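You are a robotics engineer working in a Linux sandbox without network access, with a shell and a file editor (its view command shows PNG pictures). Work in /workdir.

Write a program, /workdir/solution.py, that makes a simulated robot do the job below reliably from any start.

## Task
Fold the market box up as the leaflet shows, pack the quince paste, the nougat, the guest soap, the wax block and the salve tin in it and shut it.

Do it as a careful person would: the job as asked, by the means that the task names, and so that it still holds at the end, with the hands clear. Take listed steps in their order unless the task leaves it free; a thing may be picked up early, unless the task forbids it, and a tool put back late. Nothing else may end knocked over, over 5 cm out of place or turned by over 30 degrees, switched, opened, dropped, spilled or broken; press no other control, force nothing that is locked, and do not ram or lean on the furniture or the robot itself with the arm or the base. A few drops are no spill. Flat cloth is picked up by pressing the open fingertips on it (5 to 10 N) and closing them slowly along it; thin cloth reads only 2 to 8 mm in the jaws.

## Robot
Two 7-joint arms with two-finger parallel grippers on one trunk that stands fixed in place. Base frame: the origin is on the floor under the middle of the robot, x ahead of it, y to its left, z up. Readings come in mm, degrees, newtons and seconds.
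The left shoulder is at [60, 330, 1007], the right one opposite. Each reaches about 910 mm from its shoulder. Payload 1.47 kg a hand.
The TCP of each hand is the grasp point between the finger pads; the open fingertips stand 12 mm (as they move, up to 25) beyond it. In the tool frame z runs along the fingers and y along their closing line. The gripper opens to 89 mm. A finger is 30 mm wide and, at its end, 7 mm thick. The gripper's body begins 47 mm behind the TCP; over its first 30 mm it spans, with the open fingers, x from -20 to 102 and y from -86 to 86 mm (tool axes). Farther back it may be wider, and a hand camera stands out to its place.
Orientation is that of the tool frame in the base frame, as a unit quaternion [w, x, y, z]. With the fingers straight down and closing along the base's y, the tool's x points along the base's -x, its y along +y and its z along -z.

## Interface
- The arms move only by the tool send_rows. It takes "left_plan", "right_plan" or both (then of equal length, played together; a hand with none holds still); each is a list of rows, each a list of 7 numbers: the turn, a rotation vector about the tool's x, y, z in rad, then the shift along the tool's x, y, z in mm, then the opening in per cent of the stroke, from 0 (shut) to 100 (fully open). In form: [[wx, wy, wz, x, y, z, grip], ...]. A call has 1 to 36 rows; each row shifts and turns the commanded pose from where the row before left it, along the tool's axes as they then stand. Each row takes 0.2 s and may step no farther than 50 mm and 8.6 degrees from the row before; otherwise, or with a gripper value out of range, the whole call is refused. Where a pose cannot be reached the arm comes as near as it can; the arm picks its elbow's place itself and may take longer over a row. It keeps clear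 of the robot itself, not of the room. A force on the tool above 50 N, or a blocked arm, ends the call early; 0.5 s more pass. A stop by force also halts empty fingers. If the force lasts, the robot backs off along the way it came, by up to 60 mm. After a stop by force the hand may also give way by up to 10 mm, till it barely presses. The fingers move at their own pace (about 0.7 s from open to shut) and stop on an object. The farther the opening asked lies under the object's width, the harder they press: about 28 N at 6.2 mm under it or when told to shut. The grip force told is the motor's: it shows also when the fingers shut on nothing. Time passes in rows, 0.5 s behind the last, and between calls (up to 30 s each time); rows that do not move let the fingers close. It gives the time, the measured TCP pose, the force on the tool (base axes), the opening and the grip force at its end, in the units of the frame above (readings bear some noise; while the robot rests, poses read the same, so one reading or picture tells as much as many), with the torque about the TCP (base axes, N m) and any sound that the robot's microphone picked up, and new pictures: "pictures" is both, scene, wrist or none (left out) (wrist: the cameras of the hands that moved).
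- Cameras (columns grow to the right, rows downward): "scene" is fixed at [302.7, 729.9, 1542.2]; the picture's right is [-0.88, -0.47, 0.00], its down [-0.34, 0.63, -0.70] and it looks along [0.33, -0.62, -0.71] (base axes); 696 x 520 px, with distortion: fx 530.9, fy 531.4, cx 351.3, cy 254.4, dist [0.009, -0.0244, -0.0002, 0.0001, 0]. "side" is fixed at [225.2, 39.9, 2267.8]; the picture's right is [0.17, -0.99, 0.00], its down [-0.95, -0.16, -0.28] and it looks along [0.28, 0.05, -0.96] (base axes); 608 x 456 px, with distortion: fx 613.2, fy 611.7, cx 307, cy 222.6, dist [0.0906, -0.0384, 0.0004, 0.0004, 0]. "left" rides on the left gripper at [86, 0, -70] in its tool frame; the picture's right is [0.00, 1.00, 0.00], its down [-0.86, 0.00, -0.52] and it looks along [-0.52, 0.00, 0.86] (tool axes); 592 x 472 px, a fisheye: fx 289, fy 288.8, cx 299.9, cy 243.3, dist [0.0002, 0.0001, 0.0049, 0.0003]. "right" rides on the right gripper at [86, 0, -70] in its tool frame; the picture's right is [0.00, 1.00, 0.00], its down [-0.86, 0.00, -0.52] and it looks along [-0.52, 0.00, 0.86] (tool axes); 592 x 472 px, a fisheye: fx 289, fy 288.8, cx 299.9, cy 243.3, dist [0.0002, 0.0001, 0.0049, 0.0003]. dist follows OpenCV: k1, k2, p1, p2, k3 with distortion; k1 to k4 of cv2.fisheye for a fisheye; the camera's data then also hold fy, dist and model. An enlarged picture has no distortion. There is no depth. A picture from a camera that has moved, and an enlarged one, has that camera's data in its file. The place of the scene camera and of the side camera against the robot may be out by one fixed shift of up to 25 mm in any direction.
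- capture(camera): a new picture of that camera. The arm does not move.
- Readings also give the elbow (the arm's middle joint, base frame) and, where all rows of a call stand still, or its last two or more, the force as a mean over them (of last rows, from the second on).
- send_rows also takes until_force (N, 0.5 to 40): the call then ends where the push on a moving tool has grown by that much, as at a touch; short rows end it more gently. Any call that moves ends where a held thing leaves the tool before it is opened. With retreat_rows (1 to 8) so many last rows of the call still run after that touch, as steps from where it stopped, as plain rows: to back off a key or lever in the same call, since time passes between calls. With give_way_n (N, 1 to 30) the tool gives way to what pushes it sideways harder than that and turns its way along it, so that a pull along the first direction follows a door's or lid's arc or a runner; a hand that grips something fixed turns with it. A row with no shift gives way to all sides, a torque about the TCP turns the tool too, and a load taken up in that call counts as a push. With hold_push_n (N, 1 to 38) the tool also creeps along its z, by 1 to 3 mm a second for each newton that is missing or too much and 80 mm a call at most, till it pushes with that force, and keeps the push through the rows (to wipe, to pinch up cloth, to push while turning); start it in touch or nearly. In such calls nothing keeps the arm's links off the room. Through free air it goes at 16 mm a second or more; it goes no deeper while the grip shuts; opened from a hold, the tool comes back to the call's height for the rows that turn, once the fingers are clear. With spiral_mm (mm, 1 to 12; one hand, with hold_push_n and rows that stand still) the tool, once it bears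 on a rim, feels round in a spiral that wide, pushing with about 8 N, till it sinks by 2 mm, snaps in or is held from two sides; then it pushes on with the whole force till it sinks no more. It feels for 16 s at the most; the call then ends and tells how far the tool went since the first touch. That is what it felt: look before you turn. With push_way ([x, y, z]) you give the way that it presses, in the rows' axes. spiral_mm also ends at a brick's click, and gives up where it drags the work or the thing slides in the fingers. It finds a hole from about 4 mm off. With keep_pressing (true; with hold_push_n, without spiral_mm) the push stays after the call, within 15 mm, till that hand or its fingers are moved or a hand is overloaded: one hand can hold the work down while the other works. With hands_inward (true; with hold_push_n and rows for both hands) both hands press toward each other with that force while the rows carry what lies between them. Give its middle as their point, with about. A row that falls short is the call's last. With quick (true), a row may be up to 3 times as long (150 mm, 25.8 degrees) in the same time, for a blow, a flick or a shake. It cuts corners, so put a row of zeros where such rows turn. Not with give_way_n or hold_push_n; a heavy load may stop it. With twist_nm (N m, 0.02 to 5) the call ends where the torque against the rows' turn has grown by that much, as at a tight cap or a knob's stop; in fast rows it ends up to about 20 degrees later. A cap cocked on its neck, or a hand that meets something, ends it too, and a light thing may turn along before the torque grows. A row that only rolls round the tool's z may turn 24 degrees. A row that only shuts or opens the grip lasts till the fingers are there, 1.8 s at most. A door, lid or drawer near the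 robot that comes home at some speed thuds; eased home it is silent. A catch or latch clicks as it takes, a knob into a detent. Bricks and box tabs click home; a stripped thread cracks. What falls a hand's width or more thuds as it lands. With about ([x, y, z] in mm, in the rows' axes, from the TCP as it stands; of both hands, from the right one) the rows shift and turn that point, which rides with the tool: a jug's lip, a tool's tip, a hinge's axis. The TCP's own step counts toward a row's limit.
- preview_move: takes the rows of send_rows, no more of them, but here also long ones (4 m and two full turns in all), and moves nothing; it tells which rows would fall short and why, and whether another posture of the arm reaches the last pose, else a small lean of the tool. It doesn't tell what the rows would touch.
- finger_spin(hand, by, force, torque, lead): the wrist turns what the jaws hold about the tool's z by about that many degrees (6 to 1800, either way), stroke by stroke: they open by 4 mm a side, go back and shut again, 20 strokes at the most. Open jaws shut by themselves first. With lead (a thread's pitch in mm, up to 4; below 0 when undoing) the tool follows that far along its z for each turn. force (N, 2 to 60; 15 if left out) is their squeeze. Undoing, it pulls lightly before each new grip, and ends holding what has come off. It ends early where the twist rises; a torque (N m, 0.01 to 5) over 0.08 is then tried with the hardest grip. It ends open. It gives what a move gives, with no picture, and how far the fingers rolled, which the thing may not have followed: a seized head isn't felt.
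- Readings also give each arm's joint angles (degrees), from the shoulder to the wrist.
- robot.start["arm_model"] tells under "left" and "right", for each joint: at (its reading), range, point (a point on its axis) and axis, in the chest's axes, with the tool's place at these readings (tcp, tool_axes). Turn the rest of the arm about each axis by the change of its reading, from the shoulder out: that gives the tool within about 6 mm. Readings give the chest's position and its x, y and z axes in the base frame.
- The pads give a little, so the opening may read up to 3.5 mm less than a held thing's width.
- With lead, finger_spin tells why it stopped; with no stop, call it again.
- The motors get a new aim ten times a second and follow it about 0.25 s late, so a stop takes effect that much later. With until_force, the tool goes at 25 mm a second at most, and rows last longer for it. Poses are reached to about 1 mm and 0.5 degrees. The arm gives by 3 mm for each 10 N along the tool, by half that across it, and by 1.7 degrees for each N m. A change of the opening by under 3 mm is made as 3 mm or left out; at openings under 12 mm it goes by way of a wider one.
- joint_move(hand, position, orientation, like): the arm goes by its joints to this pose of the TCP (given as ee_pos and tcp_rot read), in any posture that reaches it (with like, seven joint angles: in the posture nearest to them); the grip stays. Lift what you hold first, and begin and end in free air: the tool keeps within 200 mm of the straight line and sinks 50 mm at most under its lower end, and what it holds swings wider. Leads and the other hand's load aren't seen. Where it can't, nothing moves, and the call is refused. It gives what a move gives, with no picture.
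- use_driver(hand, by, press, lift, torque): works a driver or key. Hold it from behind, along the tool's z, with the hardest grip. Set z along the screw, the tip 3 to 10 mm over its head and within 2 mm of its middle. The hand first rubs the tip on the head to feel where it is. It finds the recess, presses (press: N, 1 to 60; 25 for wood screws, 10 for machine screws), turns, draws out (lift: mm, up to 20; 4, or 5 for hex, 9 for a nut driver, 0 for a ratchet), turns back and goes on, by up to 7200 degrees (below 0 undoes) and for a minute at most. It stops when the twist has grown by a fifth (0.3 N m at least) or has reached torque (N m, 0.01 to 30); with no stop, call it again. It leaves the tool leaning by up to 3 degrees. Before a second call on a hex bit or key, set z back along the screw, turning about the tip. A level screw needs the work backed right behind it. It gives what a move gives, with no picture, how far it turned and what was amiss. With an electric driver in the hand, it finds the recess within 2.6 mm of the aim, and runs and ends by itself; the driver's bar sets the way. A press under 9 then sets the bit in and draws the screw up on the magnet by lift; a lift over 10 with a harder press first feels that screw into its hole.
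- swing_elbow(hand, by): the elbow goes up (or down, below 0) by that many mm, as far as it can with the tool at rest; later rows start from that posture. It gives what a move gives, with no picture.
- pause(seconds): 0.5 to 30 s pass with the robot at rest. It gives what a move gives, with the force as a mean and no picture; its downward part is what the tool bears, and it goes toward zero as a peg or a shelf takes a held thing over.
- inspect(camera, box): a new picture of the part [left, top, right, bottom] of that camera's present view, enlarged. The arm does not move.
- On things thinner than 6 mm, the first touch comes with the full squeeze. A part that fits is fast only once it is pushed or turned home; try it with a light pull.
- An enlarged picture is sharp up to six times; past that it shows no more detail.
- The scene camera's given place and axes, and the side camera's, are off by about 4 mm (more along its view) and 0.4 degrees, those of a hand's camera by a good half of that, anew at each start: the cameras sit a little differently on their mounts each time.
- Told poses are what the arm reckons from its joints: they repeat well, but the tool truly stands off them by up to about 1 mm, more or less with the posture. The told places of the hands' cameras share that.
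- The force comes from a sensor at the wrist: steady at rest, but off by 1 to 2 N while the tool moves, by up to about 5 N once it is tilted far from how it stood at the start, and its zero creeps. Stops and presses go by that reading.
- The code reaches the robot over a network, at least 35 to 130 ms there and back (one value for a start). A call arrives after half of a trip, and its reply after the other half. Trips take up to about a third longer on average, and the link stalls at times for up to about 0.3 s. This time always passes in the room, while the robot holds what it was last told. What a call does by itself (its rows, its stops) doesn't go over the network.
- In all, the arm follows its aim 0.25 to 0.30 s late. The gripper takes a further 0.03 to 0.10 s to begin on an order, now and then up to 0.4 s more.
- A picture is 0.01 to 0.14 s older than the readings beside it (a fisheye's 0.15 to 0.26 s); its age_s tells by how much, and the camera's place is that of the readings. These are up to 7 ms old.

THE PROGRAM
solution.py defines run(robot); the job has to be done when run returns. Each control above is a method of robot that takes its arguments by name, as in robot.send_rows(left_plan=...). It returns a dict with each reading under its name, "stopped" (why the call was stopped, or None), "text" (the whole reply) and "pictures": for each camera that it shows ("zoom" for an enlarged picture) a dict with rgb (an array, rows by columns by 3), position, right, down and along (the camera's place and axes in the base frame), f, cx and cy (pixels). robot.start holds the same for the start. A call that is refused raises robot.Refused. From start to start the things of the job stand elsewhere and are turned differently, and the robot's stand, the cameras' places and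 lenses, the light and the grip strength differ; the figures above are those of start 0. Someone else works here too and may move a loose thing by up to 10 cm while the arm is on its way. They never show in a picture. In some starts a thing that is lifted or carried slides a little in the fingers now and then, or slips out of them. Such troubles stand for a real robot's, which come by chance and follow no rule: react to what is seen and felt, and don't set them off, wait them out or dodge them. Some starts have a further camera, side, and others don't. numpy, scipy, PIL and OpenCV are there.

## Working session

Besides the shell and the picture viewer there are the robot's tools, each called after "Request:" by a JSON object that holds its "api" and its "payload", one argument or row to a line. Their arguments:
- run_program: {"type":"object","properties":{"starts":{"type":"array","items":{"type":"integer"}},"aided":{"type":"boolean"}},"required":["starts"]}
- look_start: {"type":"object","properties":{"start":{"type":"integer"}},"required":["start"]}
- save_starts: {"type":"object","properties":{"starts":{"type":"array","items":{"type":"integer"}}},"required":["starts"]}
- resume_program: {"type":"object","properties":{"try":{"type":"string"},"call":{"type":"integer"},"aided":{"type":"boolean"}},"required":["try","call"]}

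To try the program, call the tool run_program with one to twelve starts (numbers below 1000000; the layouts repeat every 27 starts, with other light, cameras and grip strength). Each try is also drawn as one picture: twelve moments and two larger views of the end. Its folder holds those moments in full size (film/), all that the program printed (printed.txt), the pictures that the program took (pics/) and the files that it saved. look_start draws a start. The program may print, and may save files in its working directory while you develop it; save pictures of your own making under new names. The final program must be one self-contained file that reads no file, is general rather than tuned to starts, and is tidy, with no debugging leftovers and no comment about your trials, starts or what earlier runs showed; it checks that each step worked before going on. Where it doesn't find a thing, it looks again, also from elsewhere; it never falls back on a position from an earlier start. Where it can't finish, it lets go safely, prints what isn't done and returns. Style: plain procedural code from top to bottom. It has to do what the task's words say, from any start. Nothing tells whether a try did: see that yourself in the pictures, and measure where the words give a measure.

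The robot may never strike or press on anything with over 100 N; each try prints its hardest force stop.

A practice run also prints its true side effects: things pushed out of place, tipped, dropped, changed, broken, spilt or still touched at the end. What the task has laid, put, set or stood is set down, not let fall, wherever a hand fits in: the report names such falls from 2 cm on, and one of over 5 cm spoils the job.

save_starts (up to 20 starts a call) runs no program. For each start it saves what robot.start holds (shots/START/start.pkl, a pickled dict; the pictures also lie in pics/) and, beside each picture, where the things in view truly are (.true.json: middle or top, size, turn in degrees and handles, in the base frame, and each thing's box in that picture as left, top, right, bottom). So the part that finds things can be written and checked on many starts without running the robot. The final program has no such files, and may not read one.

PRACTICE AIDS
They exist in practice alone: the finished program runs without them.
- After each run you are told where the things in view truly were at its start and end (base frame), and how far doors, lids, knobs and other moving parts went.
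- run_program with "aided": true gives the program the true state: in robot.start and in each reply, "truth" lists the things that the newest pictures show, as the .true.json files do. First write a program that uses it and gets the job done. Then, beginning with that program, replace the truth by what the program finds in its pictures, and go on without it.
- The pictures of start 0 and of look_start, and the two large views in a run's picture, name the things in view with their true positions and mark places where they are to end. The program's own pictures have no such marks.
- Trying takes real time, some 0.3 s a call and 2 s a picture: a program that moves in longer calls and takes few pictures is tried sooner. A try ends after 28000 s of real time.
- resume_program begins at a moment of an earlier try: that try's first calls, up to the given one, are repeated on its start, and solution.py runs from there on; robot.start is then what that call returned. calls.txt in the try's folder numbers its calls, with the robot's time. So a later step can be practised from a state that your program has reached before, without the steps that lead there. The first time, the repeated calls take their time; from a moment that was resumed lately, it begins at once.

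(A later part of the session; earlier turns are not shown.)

Request:
{"api": "run_program", "payload": {
  "starts": [0,2,12],
  "aided": true
}}

```text
start 0: the program ran to its end; ended at 250 s after 153 calls; force stops 1, the hardest at 50 N; side effects: none; picture: runs/040_start0/film.png
truly, at the start (base frame, mm): market box middle [598.0, 13.0, 741.0], turned -31.0 degrees; quince paste middle [572.0, -224.0, 750.0], turned 167.0 degrees; market box inside top [599.0, 14.0, 742.0], turned -31.0 degrees; nougat middle [752.0, -178.0, 750.0], turned -158.0 degrees; guest soap middle [674.0, -334.0, 750.0], turned 112.0 degrees; wax block middle [673.0, 368.0, 750.0], turned 31.0 degrees; salve tin middle [662.0, 502.0, 750.0], turned 63.0 degrees; market box left side middle [503.0, 71.0, 741.0], turned to -0.0 degrees (shut 90.0, open 0.0); market box left back ear middle [553.0, 152.0, 741.0], turned to 0.0 degrees (shut 90.0, open 0.0); market box left front ear middle [452.0, -12.0, 741.0], turned to -0.0 degrees (shut 90.0, open 0.0); market box left lid wing middle [611.0, 229.0, 741.0], turned to 0.0 degrees (shut 90.0, open 0.0); market box back wall middle [648.0, 95.0, 741.0], turned to -0.0 degrees (shut 90.0, open 0.0); market box front wall middle [548.0, -69.0, 741.0], turned to -0.0 degrees (shut 90.0, open 0.0); market box lid middle [696.0, 173.0, 741.0], turned to 0.0 degrees (shut 90.0, open 0.0); market box wall top middle [533.0, -93.0, 741.0], turned to -0.0 degrees (shut 90.0, open 0.0); market box inner wall middle [519.0, -117.0, 741.0], turned to -0.0 degrees (shut 90.0, open 0.0)
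truly, at the end (base frame, mm): market box middle [538.0, 89.0, 743.0], turned -119.0 degrees; quince paste middle [571.0, -248.0, 750.0], turned -171.0 degrees; market box inside top [539.0, 88.0, 745.0], turned -119.0 degrees; nougat middle [752.0, -178.0, 750.0], turned -158.0 degrees; guest soap middle [674.0, -334.0, 750.0], turned 112.0 degrees; wax block middle [673.0, 368.0, 750.0], turned 31.0 degrees; salve tin middle [662.0, 502.0, 750.0], turned 63.0 degrees; market box left front ear middle [496.0, 203.0, 775.0], turned to 32.3 degrees (shut 90.0, open 0.0); market box inner wall middle [405.0, 162.0, 742.0], turned to 0.2 degrees (shut 90.0, open 0.0); market box wall top middle [429.0, 149.0, 743.0], turned to 0.4 degrees (shut 90.0, open 0.0); market box left side middle [584.0, 172.0, 767.0], turned to 70.7 degrees (shut 90.0, open 0.0); market box front wall middle [454.0, 135.0, 744.0], turned to -3.8 degrees (shut 90.0, open 0.0); market box right front ear middle [410.0, 55.0, 770.0], turned to 5.8 degrees (shut 90.0, open 0.0); market box left back ear middle [632.0, 115.0, 775.0], turned to 87.1 degrees (shut 90.0, open 0.0); market box right back ear middle [576.0, -40.0, 765.0], turned to -0.8 degrees (shut 90.0, open 0.0); market box right side middle [493.0, 6.0, 767.0], turned to 70.4 degrees (shut 90.0, open 0.0)
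truly, parts that move: market box left side turns from 90 (shut) to 0 (open) degrees: -0 at the start, -0 to 139.6 on the way, 70.7 at the end; market box left back ear turns from 90 (shut) to 0 (open) degrees: 0 at the start, -6.5 to 170.3 on the way, 87.1 at the end; market box left front ear turns from 90 (shut) to 0 (open) degrees: -0 at the start, -6.5 to 62.5 on the way, 32.3 at the end; market box left lid wing turns from 90 (shut) to 0 (open) degrees: 0 at the start, -0.2 to 1 on the way, 0.1 at the end; market box back wall turns from 90 (shut) to 0 (open) degrees: -0 at the start, -0.8 to 0.8 on the way, 0.8 at the end; market box front wall turns from 90 (shut) to 0 (open) degrees: -0 at the start, -20.5 to 0.4 on the way, -3.8 at the end; market box lid turns from 90 (shut) to 0 (open) degrees: 0 at the start, 0 to 0.3 on the way, 0.3 at the end; market box wall top turns from 90 (shut) to 0 (open) degrees: -0 at the start, -1.8 to 0.4 on the way, 0.4 at the end
Stopped: stopped in row 12 (left hand): the force on the tool passed its limit at 50 N (the readings are from after the stop); the commanded pose is now the measured one. Not done: folding in the ears, folding and locking the front wall, folding up the back wall, folding the lid's flap, folding the lid's wings, setting the box back on the table, packing the goods, shutting the box.
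wall 829 sim 250

start 2: the program ran to its end; ended at 172 s after 95 calls; force stops 1, the hardest at 50 N; side effects: none; picture: runs/040_start2/film.png
truly, at the start (base frame, mm): market box middle [583.0, 140.0, 741.0], turned 143.0 degrees; quince paste middle [482.0, -309.0, 750.0], turned 31.0 degrees; market box inside top [582.0, 139.0, 742.0], turned 143.0 degrees; nougat middle [602.0, -261.0, 750.0], turned -73.0 degrees; guest soap middle [681.0, -291.0, 750.0], turned -156.0 degrees; wax block middle [498.0, 378.0, 750.0], turned -94.0 degrees; salve tin middle [556.0, 549.0, 750.0], turned -21.0 degrees; market box lid flap middle [419.0, -80.0, 741.0], turned to 0.0 degrees (shut 90.0, open 0.0); market box right front ear middle [552.0, 284.0, 741.0], turned to -0.0 degrees (shut 90.0, open 0.0); market box left lid wing middle [550.0, -74.0, 741.0], turned to 0.0 degrees (shut 90.0, open 0.0); market box right side middle [494.0, 207.0, 741.0], turned to 0.0 degrees (shut 90.0, open 0.0); market box lid middle [471.0, -10.0, 741.0], turned to -0.0 degrees (shut 90.0, open 0.0); market box right lid wing middle [388.0, 48.0, 741.0], turned to 0.0 degrees (shut 90.0, open 0.0); market box right back ear middle [437.0, 130.0, 741.0], turned to 0.0 degrees (shut 90.0, open 0.0); market box front wall middle [641.0, 217.0, 741.0], turned to -0.0 degrees (shut 90.0, open 0.0); market box wall top middle [658.0, 239.0, 741.0], turned to -0.0 degrees (shut 90.0, open 0.0)
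truly, at the end (base frame, mm): market box middle [435.0, 46.0, 741.0], turned -91.0 degrees; quince paste middle [482.0, -309.0, 750.0], turned 31.0 degrees; market box inside top [436.0, 46.0, 742.0], turned -91.0 degrees; nougat middle [602.0, -261.0, 750.0], turned -73.0 degrees; guest soap middle [681.0, -291.0, 750.0], turned -156.0 degrees; wax block middle [498.0, 378.0, 750.0], turned -94.0 degrees; salve tin middle [556.0, 549.0, 750.0], turned -21.0 degrees; market box left side middle [437.0, 141.0, 765.0], turned to 71.1 degrees (shut 90.0, open 0.0); market box left front ear middle [369.0, 114.0, 775.0], turned to 90.6 degrees (shut 90.0, open 0.0); market box left back ear middle [504.0, 113.0, 774.0], turned to 89.0 degrees (shut 90.0, open 0.0); market box right side middle [433.0, -48.0, 765.0], turned to 70.9 degrees (shut 90.0, open 0.0); market box left lid wing middle [627.0, 144.0, 741.0], turned to 0.5 degrees (shut 90.0, open 0.0); market box right back ear middle [529.0, -50.0, 765.0], turned to -0.9 degrees (shut 90.0, open 0.0); market box right front ear middle [336.0, -47.0, 765.0], turned to -0.5 degrees (shut 90.0, open 0.0); market box front wall middle [339.0, 48.0, 741.0], turned to -0.4 degrees (shut 90.0, open 0.0); market box back wall middle [531.0, 44.0, 741.0], turned to -0.0 degrees (shut 90.0, open 0.0)
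truly, parts that move: market box lid flap turns from 90 (shut) to 0 (open) degrees: 0 at the start, 0 to 0 on the way, 0 at the end; market box right front ear turns from 90 (shut) to 0 (open) degrees: -0 at the start, -6.8 to 0.3 on the way, -0.5 at the end; market box left lid wing turns from 90 (shut) to 0 (open) degrees: 0 at the start, 0 to 0.5 on the way, 0.5 at the end; market box right side turns from 90 (shut) to 0 (open) degrees: 0 at the start, -0.1 to 139.8 on the way, 70.9 at the end; market box lid turns from 90 (shut) to 0 (open) degrees: -0 at the start, -0 to 6.4 on the way, 0.2 at the end; market box right lid wing turns from 90 (shut) to 0 (open) degrees: 0 at the start, -0.1 to 2.3 on the way, 0 at the end; market box right back ear turns from 90 (shut) to 0 (open) degrees: 0 at the start, -6.8 to 0.1 on the way, -0.9 at the end; market box front wall turns from 90 (shut) to 0 (open) degrees: -0 at the start, -13.4 to -0 on the way, -0.4 at the end
Stopped: stopped in row 3 (left hand): the force on the tool passed its limit at 50 N (the readings are from after the stop) (hand on the other arm); the commanded pose is now the measured one. Not done: folding in the ears, folding and locking the front wall, folding up the back wall, folding the lid's flap, folding the lid's wings, setting the box back on the table, packing the goods, shutting the box.
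wall 599 sim 172

start 12: the program ran to its end; ended at 296 s after 190 calls; force stops 1, the hardest at 50 N; side effects: none; picture: runs/040_start12/film.png
truly, at the start (base frame, mm): market box middle [653.0, 74.0, 741.0], turned 31.0 degrees; quince paste middle [563.0, -210.0, 750.0], turned 101.0 degrees; market box inside top [652.0, 75.0, 742.0], turned 31.0 degrees; nougat middle [693.0, -190.0, 750.0], turned 17.0 degrees; guest soap middle [697.0, -341.0, 750.0], turned 135.0 degrees; wax block middle [899.0, 391.0, 750.0], turned 7.0 degrees; salve tin middle [586.0, 478.0, 750.0], turned 147.0 degrees; market box left lid wing middle [467.0, 185.0, 741.0], turned to 0.0 degrees (shut 90.0, open 0.0); market box left back ear middle [508.0, 98.0, 741.0], turned to 0.0 degrees (shut 90.0, open 0.0); market box lid middle [556.0, 234.0, 741.0], turned to -0.0 degrees (shut 90.0, open 0.0); market box lid flap middle [511.0, 309.0, 741.0], turned to 0.0 degrees (shut 90.0, open 0.0); market box back wall middle [603.0, 156.0, 741.0], turned to -0.0 degrees (shut 90.0, open 0.0); market box left side middle [557.0, 16.0, 741.0], turned to 0.0 degrees (shut 90.0, open 0.0); market box left front ear middle [607.0, -67.0, 741.0], turned to -0.0 degrees (shut 90.0, open 0.0); market box right lid wing middle [641.0, 289.0, 741.0], turned to 0.0 degrees (shut 90.0, open 0.0); market box right back ear middle [699.0, 213.0, 741.0], turned to 0.0 degrees (shut 90.0, open 0.0)
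truly, at the end (base frame, mm): market box middle [601.0, 47.0, 750.0], turned -97.0 degrees; quince paste middle [571.0, -355.0, 750.0], turned 87.0 degrees; market box inside top [603.0, 47.0, 751.0], turned -97.0 degrees; nougat middle [655.0, -236.0, 750.0], turned 9.0 degrees; guest soap middle [697.0, -341.0, 750.0], turned 135.0 degrees; wax block middle [899.0, 391.0, 750.0], turned 7.0 degrees; salve tin middle [586.0, 478.0, 750.0], turned 147.0 degrees; market box left front ear middle [529.0, 145.0, 792.0], turned to 43.0 degrees (shut 90.0, open 0.0); market box inner wall middle [460.0, 65.0, 794.0], turned to 1.3 degrees (shut 90.0, open 0.0); market box left side middle [617.0, 149.0, 768.0], turned to 48.4 degrees (shut 90.0, open 0.0); market box wall top middle [484.0, 62.0, 781.0], turned to 1.2 degrees (shut 90.0, open 0.0); market box front wall middle [509.0, 59.0, 769.0], turned to 18.7 degrees (shut 90.0, open 0.0); market box right front ear middle [501.0, -31.0, 789.0], turned to 27.6 degrees (shut 90.0, open 0.0); market box right side middle [591.0, -54.0, 770.0], turned to 52.6 degrees (shut 90.0, open 0.0); market box left back ear middle [708.0, 129.0, 765.0], turned to 24.0 degrees (shut 90.0, open 0.0)
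truly, parts that move: market box left lid wing turns from 90 (shut) to 0 (open) degrees: 0 at the start, -0.1 to 3 on the way, 1.4 at the end; market box left back ear turns from 90 (shut) to 0 (open) degrees: 0 at the start, -3.3 to 48.9 on the way, 24 at the end; market box lid turns from 90 (shut) to 0 (open) degrees: -0 at the start, -0.2 to 8.5 on the way, 8.3 at the end; market box lid flap turns from 90 (shut) to 0 (open) degrees: 0 at the start, 0 to 0.9 on the way, 0.9 at the end; market box back wall turns from 90 (shut) to 0 (open) degrees: -0 at the start, -13.2 to 46.3 on the way, 22.6 at the end; market box left side turns from 90 (shut) to 0 (open) degrees: 0 at the start, -0.1 to 137.6 on the way, 48.4 at the end; market box left front ear turns from 90 (shut) to 0 (open) degrees: -0 at the start, -3.4 to 84.8 on the way, 43 at the end; market box right lid wing turns from 90 (shut) to 0 (open) degrees: 0 at the start, 0 to 1.4 on the way, 1.3 at the end
Stopped: stopped in row 10 (left hand): the force on the tool passed its limit at 50 N (the readings are from after the stop); the commanded pose is now the measured one. Not done: folding and locking the front wall, folding up the back wall, folding the lid's flap, folding the lid's wings, setting the box back on the table, packing the goods, shutting the box.
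wall 953 sim 296
```

```bash
cd /workdir; cat > tools/lg.sh <<'E'
#!/bin/bash
# lg.sh run from-step [width]: the log from a step on, without tracebacks
awk -v s="STEP $2 " 'index($0,s){p=1} p' /workdir/runs/$1*/log.txt | grep -v '^  File\|^    \|^Traceback\|^<run\|withdraw\|^Stopped' | sed 's/ F\[-\?[01],-\?[01],-\?[01]\]//g; s/ g0.0//g; s/ tilt0//; s/stopped in row/row/; s/stops so far: [0-9]*, the hardest at [0-9]* N//' | cut -c1-${3:-165}
E
chmod +x tools/lg.sh; for s in 0 2 12; do echo "== $s"; tools/lg.sh 040_start$s 1 | awk '/STEP 2/{exit} 1' | grep "fit g\|fit b\|see" | head -12; done; tools/lg.sh 040_start2 2
```

```text
== 0
   see L2 qu[572, -225, 167] err(0.4,-1.0,-0) z750
   see L3 qu[572, -249, 9] err(0.7,-0.7,-0) z750
   fit guide_blank L4 0.92 [598.7, 12.9, -31.3] z740.3 moved [-1.3, -0.7, 0.1] err(0.6,0.3,-0.3) 
   fit guide_blank L5 0.28 [418.0, 35.8, -90.1] z739.9 moved [-7.1, -4.2, -0.0] err(-84.1,-59.5,-32.1) 
   fit guide_blank L8 0.88 [513.7, -3.4, -57.8] z740.0 moved [-0.8, -0.1, 0.2] err(-0.1,0.9,0.2) 
   fit guide_blank L9 0.33 [417.2, 36.7, -89.9] z739.8 moved [-7.9, -3.3, 0.2] err(-20.2,-29.3,-11.9) 
   fit guide_blank L12 0.81 [451.8, 23.3, -77.4] z739.7 moved [0.2, -0.2, 0.3] err(0.0,1.8,0.6) 
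   fit guide_blank L13 0.84 [434.0, 41.5, -86.5] z739.6 moved [8.9, 2.0, 3.6] err(0.6,1.9,0.5) 
   fit guide_blank L14 0.83 [433.5, 41.5, -86.4] z739.6 moved [-0.4, -0.0, 0.1] err(0.6,1.5,0.6) 
   fit guide_blank L15 0.86 [433.3, 43.2, -87.3] z739.8 moved [8.3, 2.8, 2.8] err(-0.1,1.3,0.7) 
   fit guide_blank L16 0.80 [433.2, 43.3, -87.1] z739.8 moved [-0.1, 0.1, 0.2] err(-0.3,1.2,0.9) 
   fit guide_blank L17 0.85 [433.2, 43.3, -87.5] z739.4 moved [8.1, 3.2, 2.7] err(-0.3,1.2,0.5) 
== 2
   fit guide_blank L2 0.94 [583.4, 139.9, 143.3] z740.9 moved [0.7, 2.2, 0.1] err(-0.4,-0.1,0.3) 
   fit guide_blank L3 0.81 [517.4, 106.2, -162.6] z740.0 moved [7.9, 2.0, -2.2] err(0.8,0.6,0.4) 
   fit guide_blank L4 0.83 [517.9, 107.1, -162.1] z740.0 moved [0.4, 0.8, 0.5] err(0.1,-0.1,0.9) 
   fit guide_blank L5 0.23 [418.2, 50.8, -90.4] z740.0 moved [-6.8, 10.9, -0.5] err(53.3,-33.4,24.6) 
   fit guide_blank L8 0.88 [471.8, 83.8, -114.9] z740.0 moved [0.4, 0.2, 0.0] err(0.8,1.3,0.1) 
   fit guide_blank L9 0.81 [433.6, 37.6, -93.1] z740.2 moved [8.6, -2.7, -3.2] err(0.3,1.7,-0.1) 
   fit guide_blank L10 0.64 [434.3, 38.0, -92.5] z740.2 moved [0.7, 0.4, 0.6] err(-0.2,2.3,0.5) 
   fit guide_blank L11 0.70 [425.6, 41.2, -90.7] z740.1 moved [0.6, 1.0, -0.8] err(-0.2,1.6,0.3) 
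   fit bring_blank L13 0.95 [425.4, 40.6, -91.0] z740.2 moved [-0.2, -0.6, -0.4] err(0.4,1.4,-0.0) 
== 12
   see L2 no[694, -189, 17] err(0.7,1.0,-0) z750
   see L3 no[656, -236, 9] err(0.6,0.3,-0) z750
   see L4 qu[564, -209, 100] err(1.2,0.8,-1) z750
   see L5 qu[572, -355, 87] err(1.3,-0.0,0) z750
   fit guide_blank L6 0.84 [651.0, 73.5, 31.3] z740.2 moved [-1.8, 1.2, 0.1] err(-2.0,0.6,0.3) 
   fit guide_blank L7 0.77 [580.7, 114.1, -25.5] z739.8 moved [5.1, -3.2, 3.2] err(-0.7,-1.4,0.5) 
   fit guide_blank L8 0.80 [580.9, 115.1, -25.5] z739.8 moved [0.2, 1.0, -0.0] err(-1.0,-0.4,0.5) 
   fit guide_blank L9 0.38 [521.6, 2.9, -84.2] z739.7 moved [-3.4, 0.1, 5.6] err(-1.3,-22.4,-0.2) 
   fit guide_blank L12 0.73 [546.2, 4.7, -83.5] z739.7 moved [0.0, 2.6, 0.5] err(-0.5,2.2,0.5) 
   fit guide_blank L13 0.86 [536.9, 7.8, -86.4] z740.1 moved [11.9, 3.8, 3.5] err(0.3,1.9,0.6) 
   fit guide_blank L14 0.80 [535.7, 7.3, -86.6] z740.1 moved [-1.2, -0.4, -0.1] err(0.7,0.7,0.4) 
   fit guide_blank L15 0.86 [533.8, 9.0, -86.9] z739.8 moved [8.8, 4.3, 2.9] err(0.1,0.8,0.1) 
==== STEP 2 fold_sides after call 62  wall 366
#63 115s hold_base L[-24,25,80] R[175,-52,120] 
#64 116s hold_base L[-26,25,7] 
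#65 117s press_down L[-25,26,5] F[-5,-7,22] 
#66 120s side_up R[186,-53,72] 
#67 125s side_up R[65,6,24] F[4,-2,4] 
#68 127s side_up R[114,1,80] 
   fit locate L14 0.70 [428.5, 39.3, -90.7] z740.2 moved [3.1, -1.3, 0.4] err(-0.3,1.5,0.3) 
#71 130s brace R[66,25,5] g44.8 
#72 131s press_down R[64,25,0] F[6,-12,30] g49.6 
#73 134s brace L[-122,22,71] g45.1 
#74 137s side_up L[-186,-53,72] 
#75 142s side_up L[-66,6,23] F[-5,-2,4] 
#76 145s side_up L[-116,2,80] 
   fit locate L15 0.73 [430.0, 39.7, -90.9] z740.2 moved [1.5, 0.4, -0.2] err(0.3,1.0,0.1) rs=90/71
==== STEP 3 fold_ears after call 78  wall 495
#79 149s ear_in L[-82,-36,15] F[-2,-1,-1] g12.6 row 13 (left hand): the held thing left the tool
#80 150s ear_in L[-82,-36,15] g11.8 
#81 151s ear_in L[-75,-37,71] g24.1 
   fit locate L16 0.78 [431.8, 40.3, -91.2] z740.2 moved [1.8, 0.6, -0.3] err(-0.3,0.8,-0.2) 
#84 156s ear_in L[-83,36,16] F[-4,-2,1] g10.7 
#85 157s ear_in L[-74,37,70] g23.7 
   fit locate L17 0.75 [432.9, 41.9, -91.7] z740.2 moved [1.1, 1.6, -0.4] err(0.1,0.9,0.3) 
#88 159s brace L[-66,27,11] F[-10,-4,12] g45.9 
#89 161s press_down L[-64,29,6] F[-16,-5,26] g47.4 
#90 162s brace R[73,25,13] F[7,-4,7] g44.4  | row 3 (left hand): the force on the tool passed its limit at 50 N (the readings are from after the stop) (hand on the o
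wall 599 sim 172
```

```bash
cd /workdir && ls src dev tools && wc -l src/*.py && cat src/a_base.py
```

```text
dev:
e1.py
e2.py
e3.py
e4.py
lib0.py
lib1.py
lib2.py
m.py
s1.py
s2.py
s3.py
shim.py

src:
a_base.py
b_see.py
c_move.py
d_goods.py
e_fold.py

tools:
build.sh
cam.py
dv.py
geom_truth.py
kin.py
lg.sh
list_starts.py
mont.py
t1.py
t2.py
t3.py
t4.py
t5.py
  186 src/a_base.py
  394 src/b_see.py
  162 src/c_move.py
  491 src/d_goods.py
  369 src/e_fold.py
 1602 total
"""Fold the market box, pack the five goods in it and shut it.

Box frame: origin in the middle of the base on the table, y toward the lid, z up.
Lengths are in mm and angles in degrees. A hand's aim is (TCP, rotation, opening).
"""
import re
import time

import cv2
import numpy as np
from scipy.optimize import least_squares
from scipy.spatial.transform import Rotation

HANDS = ('left', 'right')
SHOULDER = {'left': np.array([60., 330., 1007.]), 'right': np.array([60., -330., 1007.])}
OPEN = 88.8
S = {}


class Stuck(Exception):
    """A step did not work."""


# ---------------------------------------------------------------- geometry

def vec(*a):
    return np.array(a, float)


def unit(v):
    v = np.asarray(v, float)
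    return v / (np.linalg.norm(v, axis=-1, keepdims=True) + 1e-12)


def sind(a):
    return np.sin(np.radians(a))


def cosd(a):
    return np.cos(np.radians(a))


def bearing(v):
    return np.degrees(np.arctan2(v[1], v[0]))


def wrap(a, period=360):
    return (a + period / 2) % period - period / 2


def rot(axis, a):
    return cv2.Rodrigues(unit(axis) * np.radians(a))[0]


def rz(a):
    return rot([0, 0, 1], a)


def frame(z, x):
    z = unit(z)
    x = unit(np.asarray(x, float) - z * (z @ x))
    return np.column_stack([x, np.cross(z, x), z])


def down(a):
    """Fingers straight down, the camera toward the bearing a."""
    return frame([0, 0, -1], [cosd(a), sind(a), 0])


def lean(toward, a):
    """Turn that leans the hand's upper end toward a bearing."""
    return rot([-sind(toward), cosd(toward), 0], a)


def inside(polygon, points):
    """Which of the points lie in the polygon."""
    x, y = points[..., 0], points[..., 1]
    result = np.zeros(x.shape, bool)
    for (x0, y0), (x1, y1) in zip(polygon, np.roll(polygon, -1, 0)):
        if y0 != y1:
            result ^= ((y0 > y) != (y1 > y)) & (x < x0 + (y - y0) * (x1 - x0) / (y1 - y0))
    return result


def tip_ahead(gap):
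    """How far the fingertips stand beyond the TCP."""
    return float(np.interp(gap, [0, 11, 22, 33, 44, 55, 66.7, 78, OPEN],
                           [24.9, 25.6, 25.8, 25.3, 24.2, 22.4, 20, 16.7, 12.5]))


def hand_blocks(gap):
    """The hand as blocks (low corner, high corner) in the tool frame."""
    t, g = tip_ahead(gap), gap / 2
    blocks = [((-26, -53, -170), (26, 53, -46)), ((-57, -25, -122), (0, 25, -82))]
    for s in (-1, 1):
        for y0, y1, z0, z1 in ((g, g + 7, t - 16, t), (g, g + 15, t - 50, t - 14),
                               (g - 8, g + 26, t - 62, t - 44), (10, 53 + .38 * gap, -70, t - 58)):
            blocks.append(((-16, min(s * y0, s * y1), z0), (16, max(s * y0, s * y1), z1)))
    return np.array(blocks, float)


# ---------------------------------------------------------------- the blank

def mirrored(points):
    return [(-x, y) for x, y in points]


def both_ways(points):
    return points + mirrored(points)[::-1]


def box_panels():
    """name: (parent, a point of the hinge, its axis, the outline as it lies flat)."""
    panels = {
        'base': (None, (0, 0), (1, 0), both_ways([(86.3, -70.7), (86.3, 70.7)])),
        'front': ('base', (0, -70.7), (-1, 0), both_ways([(86, -70.7), (86, -121.1)])),
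        'rim': ('front', (0, -121.1), (-1, 0), both_ways([(85, -121.1), (85, -126.8)])),
        'inner': ('rim', (0, -126.8), (-1, 0), both_ways([(84, -126.8), (81, -177.2)])),
        'back': ('base', (0, 70.7), (1, 0), both_ways([(86, 70.7), (86, 121.1)])),
        'lid': ('back', (0, 121.1), (1, 0), both_ways([(82.5, 121.1), (82.5, 253.7)])),
        'flap': ('lid', (0, 253.7), (1, 0), both_ways([(78, 253.7), (66, 296.4)]))}
    for side, s in (('right', 1), ('left', -1)):
        flip = list if s > 0 else mirrored
        panels[side + ' side'] = ('base', (s * 86.3, 0), (0, -s), flip(
            [(86.3, -67.6), (137, -67.6), (137, 67.6), (86.3, 67.6)]))
        panels[side + ' front ear'] = (side + ' side', (0, -67.6), (-1, 0), flip(
            [(89, -67.6), (89, -129), (125.3, -129), (135.3, -109), (135.3, -67.6)]))
        panels[side + ' back ear'] = (side + ' side', (0, 67.6), (1, 0), flip(
            [(89, 67.6), (89, 124.2), (125.3, 124.2), (135.3, 104.2), (135.3, 67.6)]))
        panels[side + ' wing'] = ('lid', (s * 82, 0), (0, -s), flip(
            [(82, 126.5), (91, 128), (100, 134), (108, 142), (117, 157), (125.5, 174), (125.5, 231), (82, 247.5)]))
    return {name: (*p[:3], np.array(p[3], float)) for name, p in panels.items()}


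PANELS = box_panels()


def folded(angles):
    """For each panel the turn and shift that take it from the flat blank to its place in the box frame."""
    places = {}
    for name, (parent, point, axis, _) in PANELS.items():
        R, t = places.get(parent, (np.eye(3), vec(0, 0, .9)))
        Q, p = rot([*axis, 0], angles.get(name, 0)), vec(*point, 0)
        places[name] = (R @ Q, t + R @ (p - Q @ p))
    return places


def on_blank(points):
    return np.any([inside(p[3], points) for p in PANELS.values()], 0)


def panel_edges(name, step=6):
    """Points along a panel's outline, their outward normals, and whether the flat blank ends there."""
    corners = PANELS[name][3]
    points, normals = [], []
    for a, b in zip(corners, np.roll(corners, -1, 0)):
        length = np.linalg.norm(b - a)
        normal = unit([b[1] - a[1], a[0] - b[0]])
        normal *= np.sign(normal @ (a - corners.mean(0)))
        count = int(length / step)
        points += [a + (b - a) * (i + .5) / count for i in range(count)]
        normals += [normal] * count
    points, normals = np.array(points), np.array(normals)
    free = ~on_blank(points + 2 * normals) & ~on_blank(points + 6 * normals)
    return np.pad(points, ((0, 0), (0, 1))), np.pad(normals, ((0, 0), (0, 1))), free


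EDGES = {name: panel_edges(name) for name in PANELS}
RIM = np.vstack([points[free, :2] for points, _, free in EDGES.values()])


def set_box(x, y, yaw):
    S['box'] = vec(x, y, yaw)


def W(p):
    """Box frame to base frame."""
    x, y, yaw = S['box']
    return np.asarray(p, float) @ rz(yaw).T + (x, y, S['table'])


def L(p):
    """Base frame to box frame."""
    x, y, yaw = S['box']
    return (np.asarray(p, float) - (x, y, S['table'])) @ rz(yaw)
```

```bash
cd /workdir && cat src/c_move.py && cat dev/shim.py && cat tools/build.sh tools/lg.sh
```

```text
# ---------------------------------------------------------------- moving

def call(name, **arguments):
    reply = getattr(S['robot'], name)(**arguments)
    S['reply'] = {**S['reply'], **reply}
    return reply


def gap_of(hand):
    return S['reply'][hand + '_finger_gap']


def tip_at(p, R, gap=0):
    """Aim that puts the middle between the fingertips at a point of the base frame."""
    return np.asarray(p, float) - R[:, 2] * tip_ahead(gap), R, gap


def tip(p, R, gap=0):
    """The same in the box frame."""
    return tip_at(W(p), rz(S['box'][2]) @ R, gap)


def finger(p, side, R, gap):
    """Aim that puts the tip of the finger on the given side at p."""
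    return tip(np.asarray(p, float) - R[:, 1] * np.sign(R[:, 1] @ side) * (gap / 2 + 3.3), R, gap)


def touch(p, normal, R):
    """Aim at which the shut fingers' rounded end touches a face at p."""
    d = -R.T @ normal
    corner = vec(11.5 * np.tanh(8 * d[0]), 6.5 * np.tanh(8 * d[1]), -4)
    return tip(p - R @ (corner + 4 * vec(d[0], 0, d[2]) / max(np.hypot(d[0], d[2]), .3)), R)


def tip_drop(R):
    """How far the lowest corner of the shut fingertips lies under their middle."""
    return 11.5 * abs(R[2, 0]) + 4 * (np.hypot(R[2, 0], R[2, 2]) - abs(R[2, 2])) + 6.5 * abs(R[2, 1])


def here(hand, shift=(0, 0, 0), gap=None):
    """Aim at a shift, in the box's axes, from where the hand is."""
    p, R = pose(hand)
    return p + rz(S['box'][2]) @ shift, R, S['gap'][hand] if gap is None else gap


def raised(hand, height):
    """Aim above the hand, with the fingertips that high over the table; a stretched arm draws in as it rises."""
    p, R = pose(hand)
    p = p + (0, 0, max(5, S['table'] + height - p[2] - 25 * R[2, 2]))
    arm = p - 247 * R[:, 2] - SHOULDER[hand]
    return p - unit(arm * (1, 1, 0)) * 1.1 * max(0, np.linalg.norm(arm) - 710), R, S['gap'][hand]


def turn_between(a, b):
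    return Rotation.from_matrix(a[1].T @ b[1]).as_rotvec()


def row(a, b):
    return [float(v) for v in (*turn_between(a, b), *(a[1].T @ (b[0] - a[0])), np.clip(b[2] / OPEN * 100, 0, 100))]


def lay_out(starts, aims, step, turn):
    """Cut the hands' lists of aims into steps of a row each, the hands keeping pace."""
    ways = {hand: [starts[hand]] for hand in aims}
    for i in range(max(map(len, aims.values()))):
        legs = {hand: (ways[hand][-1], aims[hand][min(i, len(aims[hand]) - 1)]) for hand in aims}
        size = max(max(np.linalg.norm(b[0] - a[0]) / step, np.degrees(np.linalg.norm(turn_between(a, b))) / turn)
                   for a, b in legs.values())
        count = max(1, int(np.ceil(size - 1e-6)))
        for hand, (a, b) in legs.items():
            w = turn_between(a, b)
            ways[hand] += [(a[0] + (b[0] - a[0]) * s, a[1] @ cv2.Rodrigues(w * s)[0], b[2])
                           for s in np.arange(1, count + 1) / count]
    return ways


def go(left=None, right=None, step=45, turn=8.4, rest=0, onward=False, holding=False, short_ok=False, **options):
    """Move through aims. With onward the rows go on from the last aim, not from the pose that a load has bent."""
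    aims = {h: a if isinstance(a, list) else [a] for h, a in zip(HANDS, (left, right)) if a is not None}
    aims = {h: a + a[-1:] * (max(map(len, aims.values())) - len(a) + rest) for h, a in aims.items()}
    while True:
        starts = {h: S['aim'][h] if onward and h in S['aim'] else (*pose(h), S['gap'][h]) for h in aims}
        ways = lay_out(starts, aims, step, turn)
        total = len(next(iter(ways.values()))) - 1
        done = min(total, 36)
        reply = call('send_rows', **options,
                     **{h + '_plan': [row(a, b) for a, b in zip(way[:done], way[1:])] for h, way in ways.items()})
        stop, short = reply['stopped'] or '', 'out of reach' in reply['text']
        if stop:
            done = min(done, int(re.search(r'stopped in row (\d+)|$', reply['text']).group(1) or done))
        for hand, way in ways.items():
            S['gap'][hand], S['aim'][hand] = way[done][2], way[done]
            if stop or short:
                del S['aim'][hand]
        if 'left the tool' in stop and not holding:
            done = min(done, total - 1)
        elif stop and 'as was asked' not in stop and 'left the tool' not in stop:
            raise Stuck(stop)
        elif short and not short_ok:
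            raise Stuck(re.search(r'.*out of reach.*', reply['text']).group())
        elif stop or short or done == total:
            return reply
        aims, onward = {h: way[done + 1:] for h, way in ways.items()}, True


def outward(hand, p):
    return bearing(np.asarray(p)[:2] - SHOULDER[hand][:2])


def tilt_and_yaw(hand, aim, twist=0):
    """Split an aim's rotation into a lean and a bearing, taken on the side that the wrist's range allows."""
    p, R = aim[:2]
    axis = np.cross((0, 0, -1), R[:, 2])
    tilt = unit(axis) * np.arctan2(np.linalg.norm(axis), -R[2, 2])
    middle = outward(hand, p - 247 * R[:, 2]) + twist
    return tilt, middle + wrap(bearing(cv2.Rodrigues(-tilt)[0] @ R[:, 0]) - middle)


def fly(left=None, right=None, speed=2, **options):
    """Move through free air, turning the way round that keeps the last joint off its ends."""
    ways = {}
    for hand, aims in zip(HANDS, (left, right)):
        if aims is None:
            continue
        a = (*pose(hand), S['gap'][hand])
        tilt_a, yaw_a = tilt_and_yaw(hand, a, S['reply'][hand + '_joint angles'][6] * (1 if hand == 'left' else -1))
        ways[hand] = []
        for b in aims if isinstance(aims, list) else [aims]:
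            tilt_b, yaw_b = tilt_and_yaw(hand, b)
            angle = np.hypot(yaw_b - yaw_a, np.degrees(np.linalg.norm(tilt_b - tilt_a)))
            count = max(1, int(np.ceil(max(np.linalg.norm(b[0] - a[0]) / 45, angle / 7.5) / speed)))
            for s in np.arange(1, count + 1) / count:
                R = cv2.Rodrigues(tilt_a + (tilt_b - tilt_a) * s)[0] @ down(yaw_a + (yaw_b - yaw_a) * s)
                ways[hand].append((a[0] + (b[0] - a[0]) * s, R, b[2]))
            a, tilt_a, yaw_a = b, tilt_b, yaw_b
    if speed > 1:
        options['quick'] = True
    return go(**ways, step=49 * speed, turn=8.5 * speed, **options)


def press_down(hand, force, rest=3):
    """Press on what lies under the hand, and keep pressing till the hand is moved."""
    way = [float(v) for v in pose(hand)[1].T @ (0, 0, -1)]
    go(**{hand: here(hand)}, rest=rest, hold_push_n=force, keep_pressing=True, push_way=way)
    del S['aim'][hand]


def parked(hand):
    """The way to where a hand waits, beside the work."""
    return [raised(hand, 150), tip_at((430, SHOULDER[hand][1] * 1.1, S['table'] + 240), down(0))]


def look(*hands):
    """Views from the hands' cameras, once these have come to rest."""
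    time.sleep(.3)
    views = []
    for hand in hands:
        call('capture', camera=hand)
        views.append(make_view(hand, S['reply']))
    return views


# ======== development shim
import pickle as _pk, copy as _cp, glob as _gl, sys as _sys, traceback as _tb
_D = {'n': 0, 'T': {}, 'looks': [], 'marks': [], 'step': ''}
_call0, _go0, _look0, _fit0, _run0, _lookat0 = call, go, look, fit_box, run, look_at
_SHORT = {'left side': 'left side', 'front wall': 'front', 'wall top': 'rim', 'inner wall': 'inner', 'back wall': 'back', 'lid flap': 'flap',
          'right lid wing': 'right wing', 'left lid wing': 'left wing'}
def _state():
    st = {k: v for k, v in S.items() if k != 'robot'}
    st['reply'] = {k: v for k, v in S['reply'].items() if k not in ('pictures', 'text', 'truth')}
    return _cp.deepcopy(st)
def _note(r):
    for t in r.get('truth') or []:
        n = t['name'].replace('market box ', '')
        _D['T'][_SHORT.get(n, n)] = dict(t, t=r.get('t', S['reply']['t']))
def call(name, **kw):
    _D['n'] += 1
    r = _call0(name, **kw); _note(r)
    extra = [l for l in r['text'].split('\n') if l.startswith(('heard', 'stopped', 'stops')) or 'out of reach' in l]
    if name != 'capture':
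        s = ''
        for h in HANDS:
            if h + '_plan' in kw:
                p, R = pose(h); g = gap_of(h); J = r[h + '_joint angles']
                s += ' %s%s F%s g%.1f' % (h[0].upper(), np.round(L(p + R[:, 2] * tip_ahead(g))).astype(int).tolist(), np.round(rz(-S['box'][2]) @ r[h + '_force']).astype(int).tolist(), g)
                if J[5] < 10: s += ' J6=%.0f' % J[5]
                if abs(J[6]) > 160: s += ' J7=%.0f' % J[6]
        f = _sys._getframe(1)
        while f.f_code.co_name in ('go', 'fly', 'call', '_go0'): f = f.f_back
        print(('#%d %.0fs %s' % (_D['n'], r['t'], f.f_code.co_name) + s).replace(', ', ','), ' | '.join(e[:130] for e in extra).replace('the force on the tool changed by as much as was asked', 'touch').split('; the commanded')[0])
    return r
def look(*hands):
    time.sleep(.3); views = []; replies = []
    for h in hands:
        call('capture', camera=h); views.append(make_view(h, S['reply']))
        replies.append((h, _D['n'], {k: v for k, v in S['reply']['pictures'][h].items() if k != 'rgb'}))
    if SCENE and _sys._getframe(1).f_code.co_name in ('locate', 'bring_blank', 'check'): call('capture', camera='scene')
    _D['looks'].append(dict(S=_state(), cams=replies, T=_cp.deepcopy(_D['T']), by=[_sys._getframe(i).f_code.co_name for i in (1, 2)], step=_D['step']))
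    _pk.dump(_D['looks'], open('looks.pkl', 'wb'))
    return views
def _truthline():
    b = _D['T'].get('market box')
    if not b: return ''
    e = rz(-b['yaw']) @ vec(*(S['box'][:2] - b['centre'][:2]), 0)
    return 'err(%.1f,%.1f,%.1f) tilt%d%s ' % (e[0], e[1], wrap(S['box'][2] - b['yaw']), b['tilt'], '' if b['t'] > S['reply']['t'] - 2 else ' OLD') + ' '.join(
        '%s=%.0f/%.0f' % (''.join(w[0] for w in n.split()) if ' ' in n else n, v['now'], S['angles'].get(n, 0)) for n, v in _D['T'].items()
        if 'now' in v and v['t'] > S['reply']['t'] - 2 and abs(v['now'] - S['angles'].get(n, 0)) > 3.5)
def fit_box(views, names, *a, **kw):
    b = S['box'].copy(); share = _fit0(views, names, *a, **kw)
    who = _sys._getframe(1).f_code.co_name
    if who != 'find_blank' or kw.get('calibrate'):
        print('   fit %s L%d %.2f' % (who, len(_D['looks']) - 1, share), np.round(S['box'], 1).tolist(), 'z%.1f' % S['table'], 'moved', np.round(S['box'] - b, 1).tolist(), _truthline())
    t = _D['T'].get('market box')
    if CHEAT and who == 'locate' and t:
        if t['tilt'] < 5 and (np.abs(S['box'][:2] - t['centre'][:2]).max() > 2.5 or abs(wrap(S['box'][2] - t['yaw'])) > 1.5):
            set_box(*t['centre'][:2], t['yaw']); print('   CHEAT')
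        elif t['tilt'] >= 5: S['box'] = b
        for n, v in _D['T'].items():
            if 'now' in v and v['t'] > S['reply']['t'] - 2 and n in S['angles']: S['angles'][n] = v['now']
    return share
def _gooderr(n, p):
    t = _D['T'].get(n)
    return '%s%s' % (n[:2], np.round(p).astype(int).tolist()) + (' err(%.1f,%.1f,%.0f) z%d tilt%d' % (*(p[:2] - t['centre'][:2]), wrap(p[2] - t['yaw'] + 30 * (n == 'wax block'), GOODS[n]['repeat']), t['centre'][2], t['tilt']) if t else '')
def look_at(name, *a, **kw):
    p = _lookat0(name, *a, **kw)
    print('   see L%d' % (len(_D['looks']) - 1), name + ' NONE' if p is None else _gooderr(name, p))
    return p
def _wrap(i, what, step):
    def f():
        if _D.get('resume') is not None:
            if i < _D['resume']['i']: return
            S.update(_D['resume']['S']); S['reply'].update(S['robot'].start); _D['n'] = _D['resume']['n']; _D['T'] = _D['resume']['T']; _D['resume'] = None
        if i > LAST: return
        _D['step'] = step.__name__
        _D['marks'].append(dict(i=i, S=_state(), n=_D['n'], T=_cp.deepcopy(_D['T']))); _pk.dump(_D['marks'], open('marks.pkl', 'wb'))
        print('==== STEP %d %s after call %d  wall %.0f' % (i, step.__name__, _D['n'], time.time() - _D['t0']))
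        try: step()
        except Stuck: _tb.print_exc(limit=-3, file=_sys.stdout); call('capture', camera='scene'); raise
        if i == 0: print('   edge', S['edge'].round(3), ' '.join(_gooderr(n, p) for n, p in S['goods'].items()))
    return what, f
def run(robot):
    global print
    _D['t0'] = time.time(); log = open('log.txt', 'w', buffering=1); import builtins
    def print(*a, **k):
        builtins.print(*a, file=log)
        if str(a[0]).startswith(('Stopped', 'The ', 'wall')): builtins.print(*a)
    _tb_print = _tb.print_exc
    _tb.print_exc = lambda limit=None, file=None: _tb_print(limit=limit, file=log)
    S['reply'] = dict(robot.start); _note(robot.start)
    if robot.start['t'] > .5:
        ms = [m for k in FROM.split() for f in _gl.glob('/workdir/runs/%s*/marks.pkl' % k) for m in _pk.load(open(f, 'rb'))]
        _D['resume'] = min(ms, key=lambda m: abs(m['S']['reply']['t'] - robot.start['t']) + np.abs(np.array(m['S']['reply']['left_ee_pos']) - robot.start['left_ee_pos']).sum() / 10)
    STEPS[:] = [_wrap(i, *s) for i, s in enumerate(STEPS)]
    _run0(robot)
    print('wall %.0f sim %.0f' % (time.time() - _D['t0'], S['reply']['t']))
#!/bin/bash
# build.sh [dev settings]   (no argument: final program)
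cd /workdir; cat src/[a-e]_*.py > solution.py
if [ -n "$1" ]; then cat dev/shim.py >> solution.py; printf "SCENE=CHEAT=False; LAST=99; FROM=''\n$1\n" >> solution.py; fi
python3 -m py_compile solution.py && rm -rf __pycache__
#!/bin/bash
# lg.sh run from-step [width]: the log from a step on, without tracebacks
awk -v s="STEP $2 " 'index($0,s){p=1} p' /workdir/runs/$1*/log.txt | grep -v '^  File\|^    \|^Traceback\|^<run\|withdraw\|^Stopped' | sed 's/ F\[-\?[01],-\?[01],-\?[01]\]//g; s/ g0.0//g; s/ tilt0//; s/stopped in row/row/; s/stops so far: [0-9]*, the hardest at [0-9]* N//' | cut -c1-${3:-165}
```

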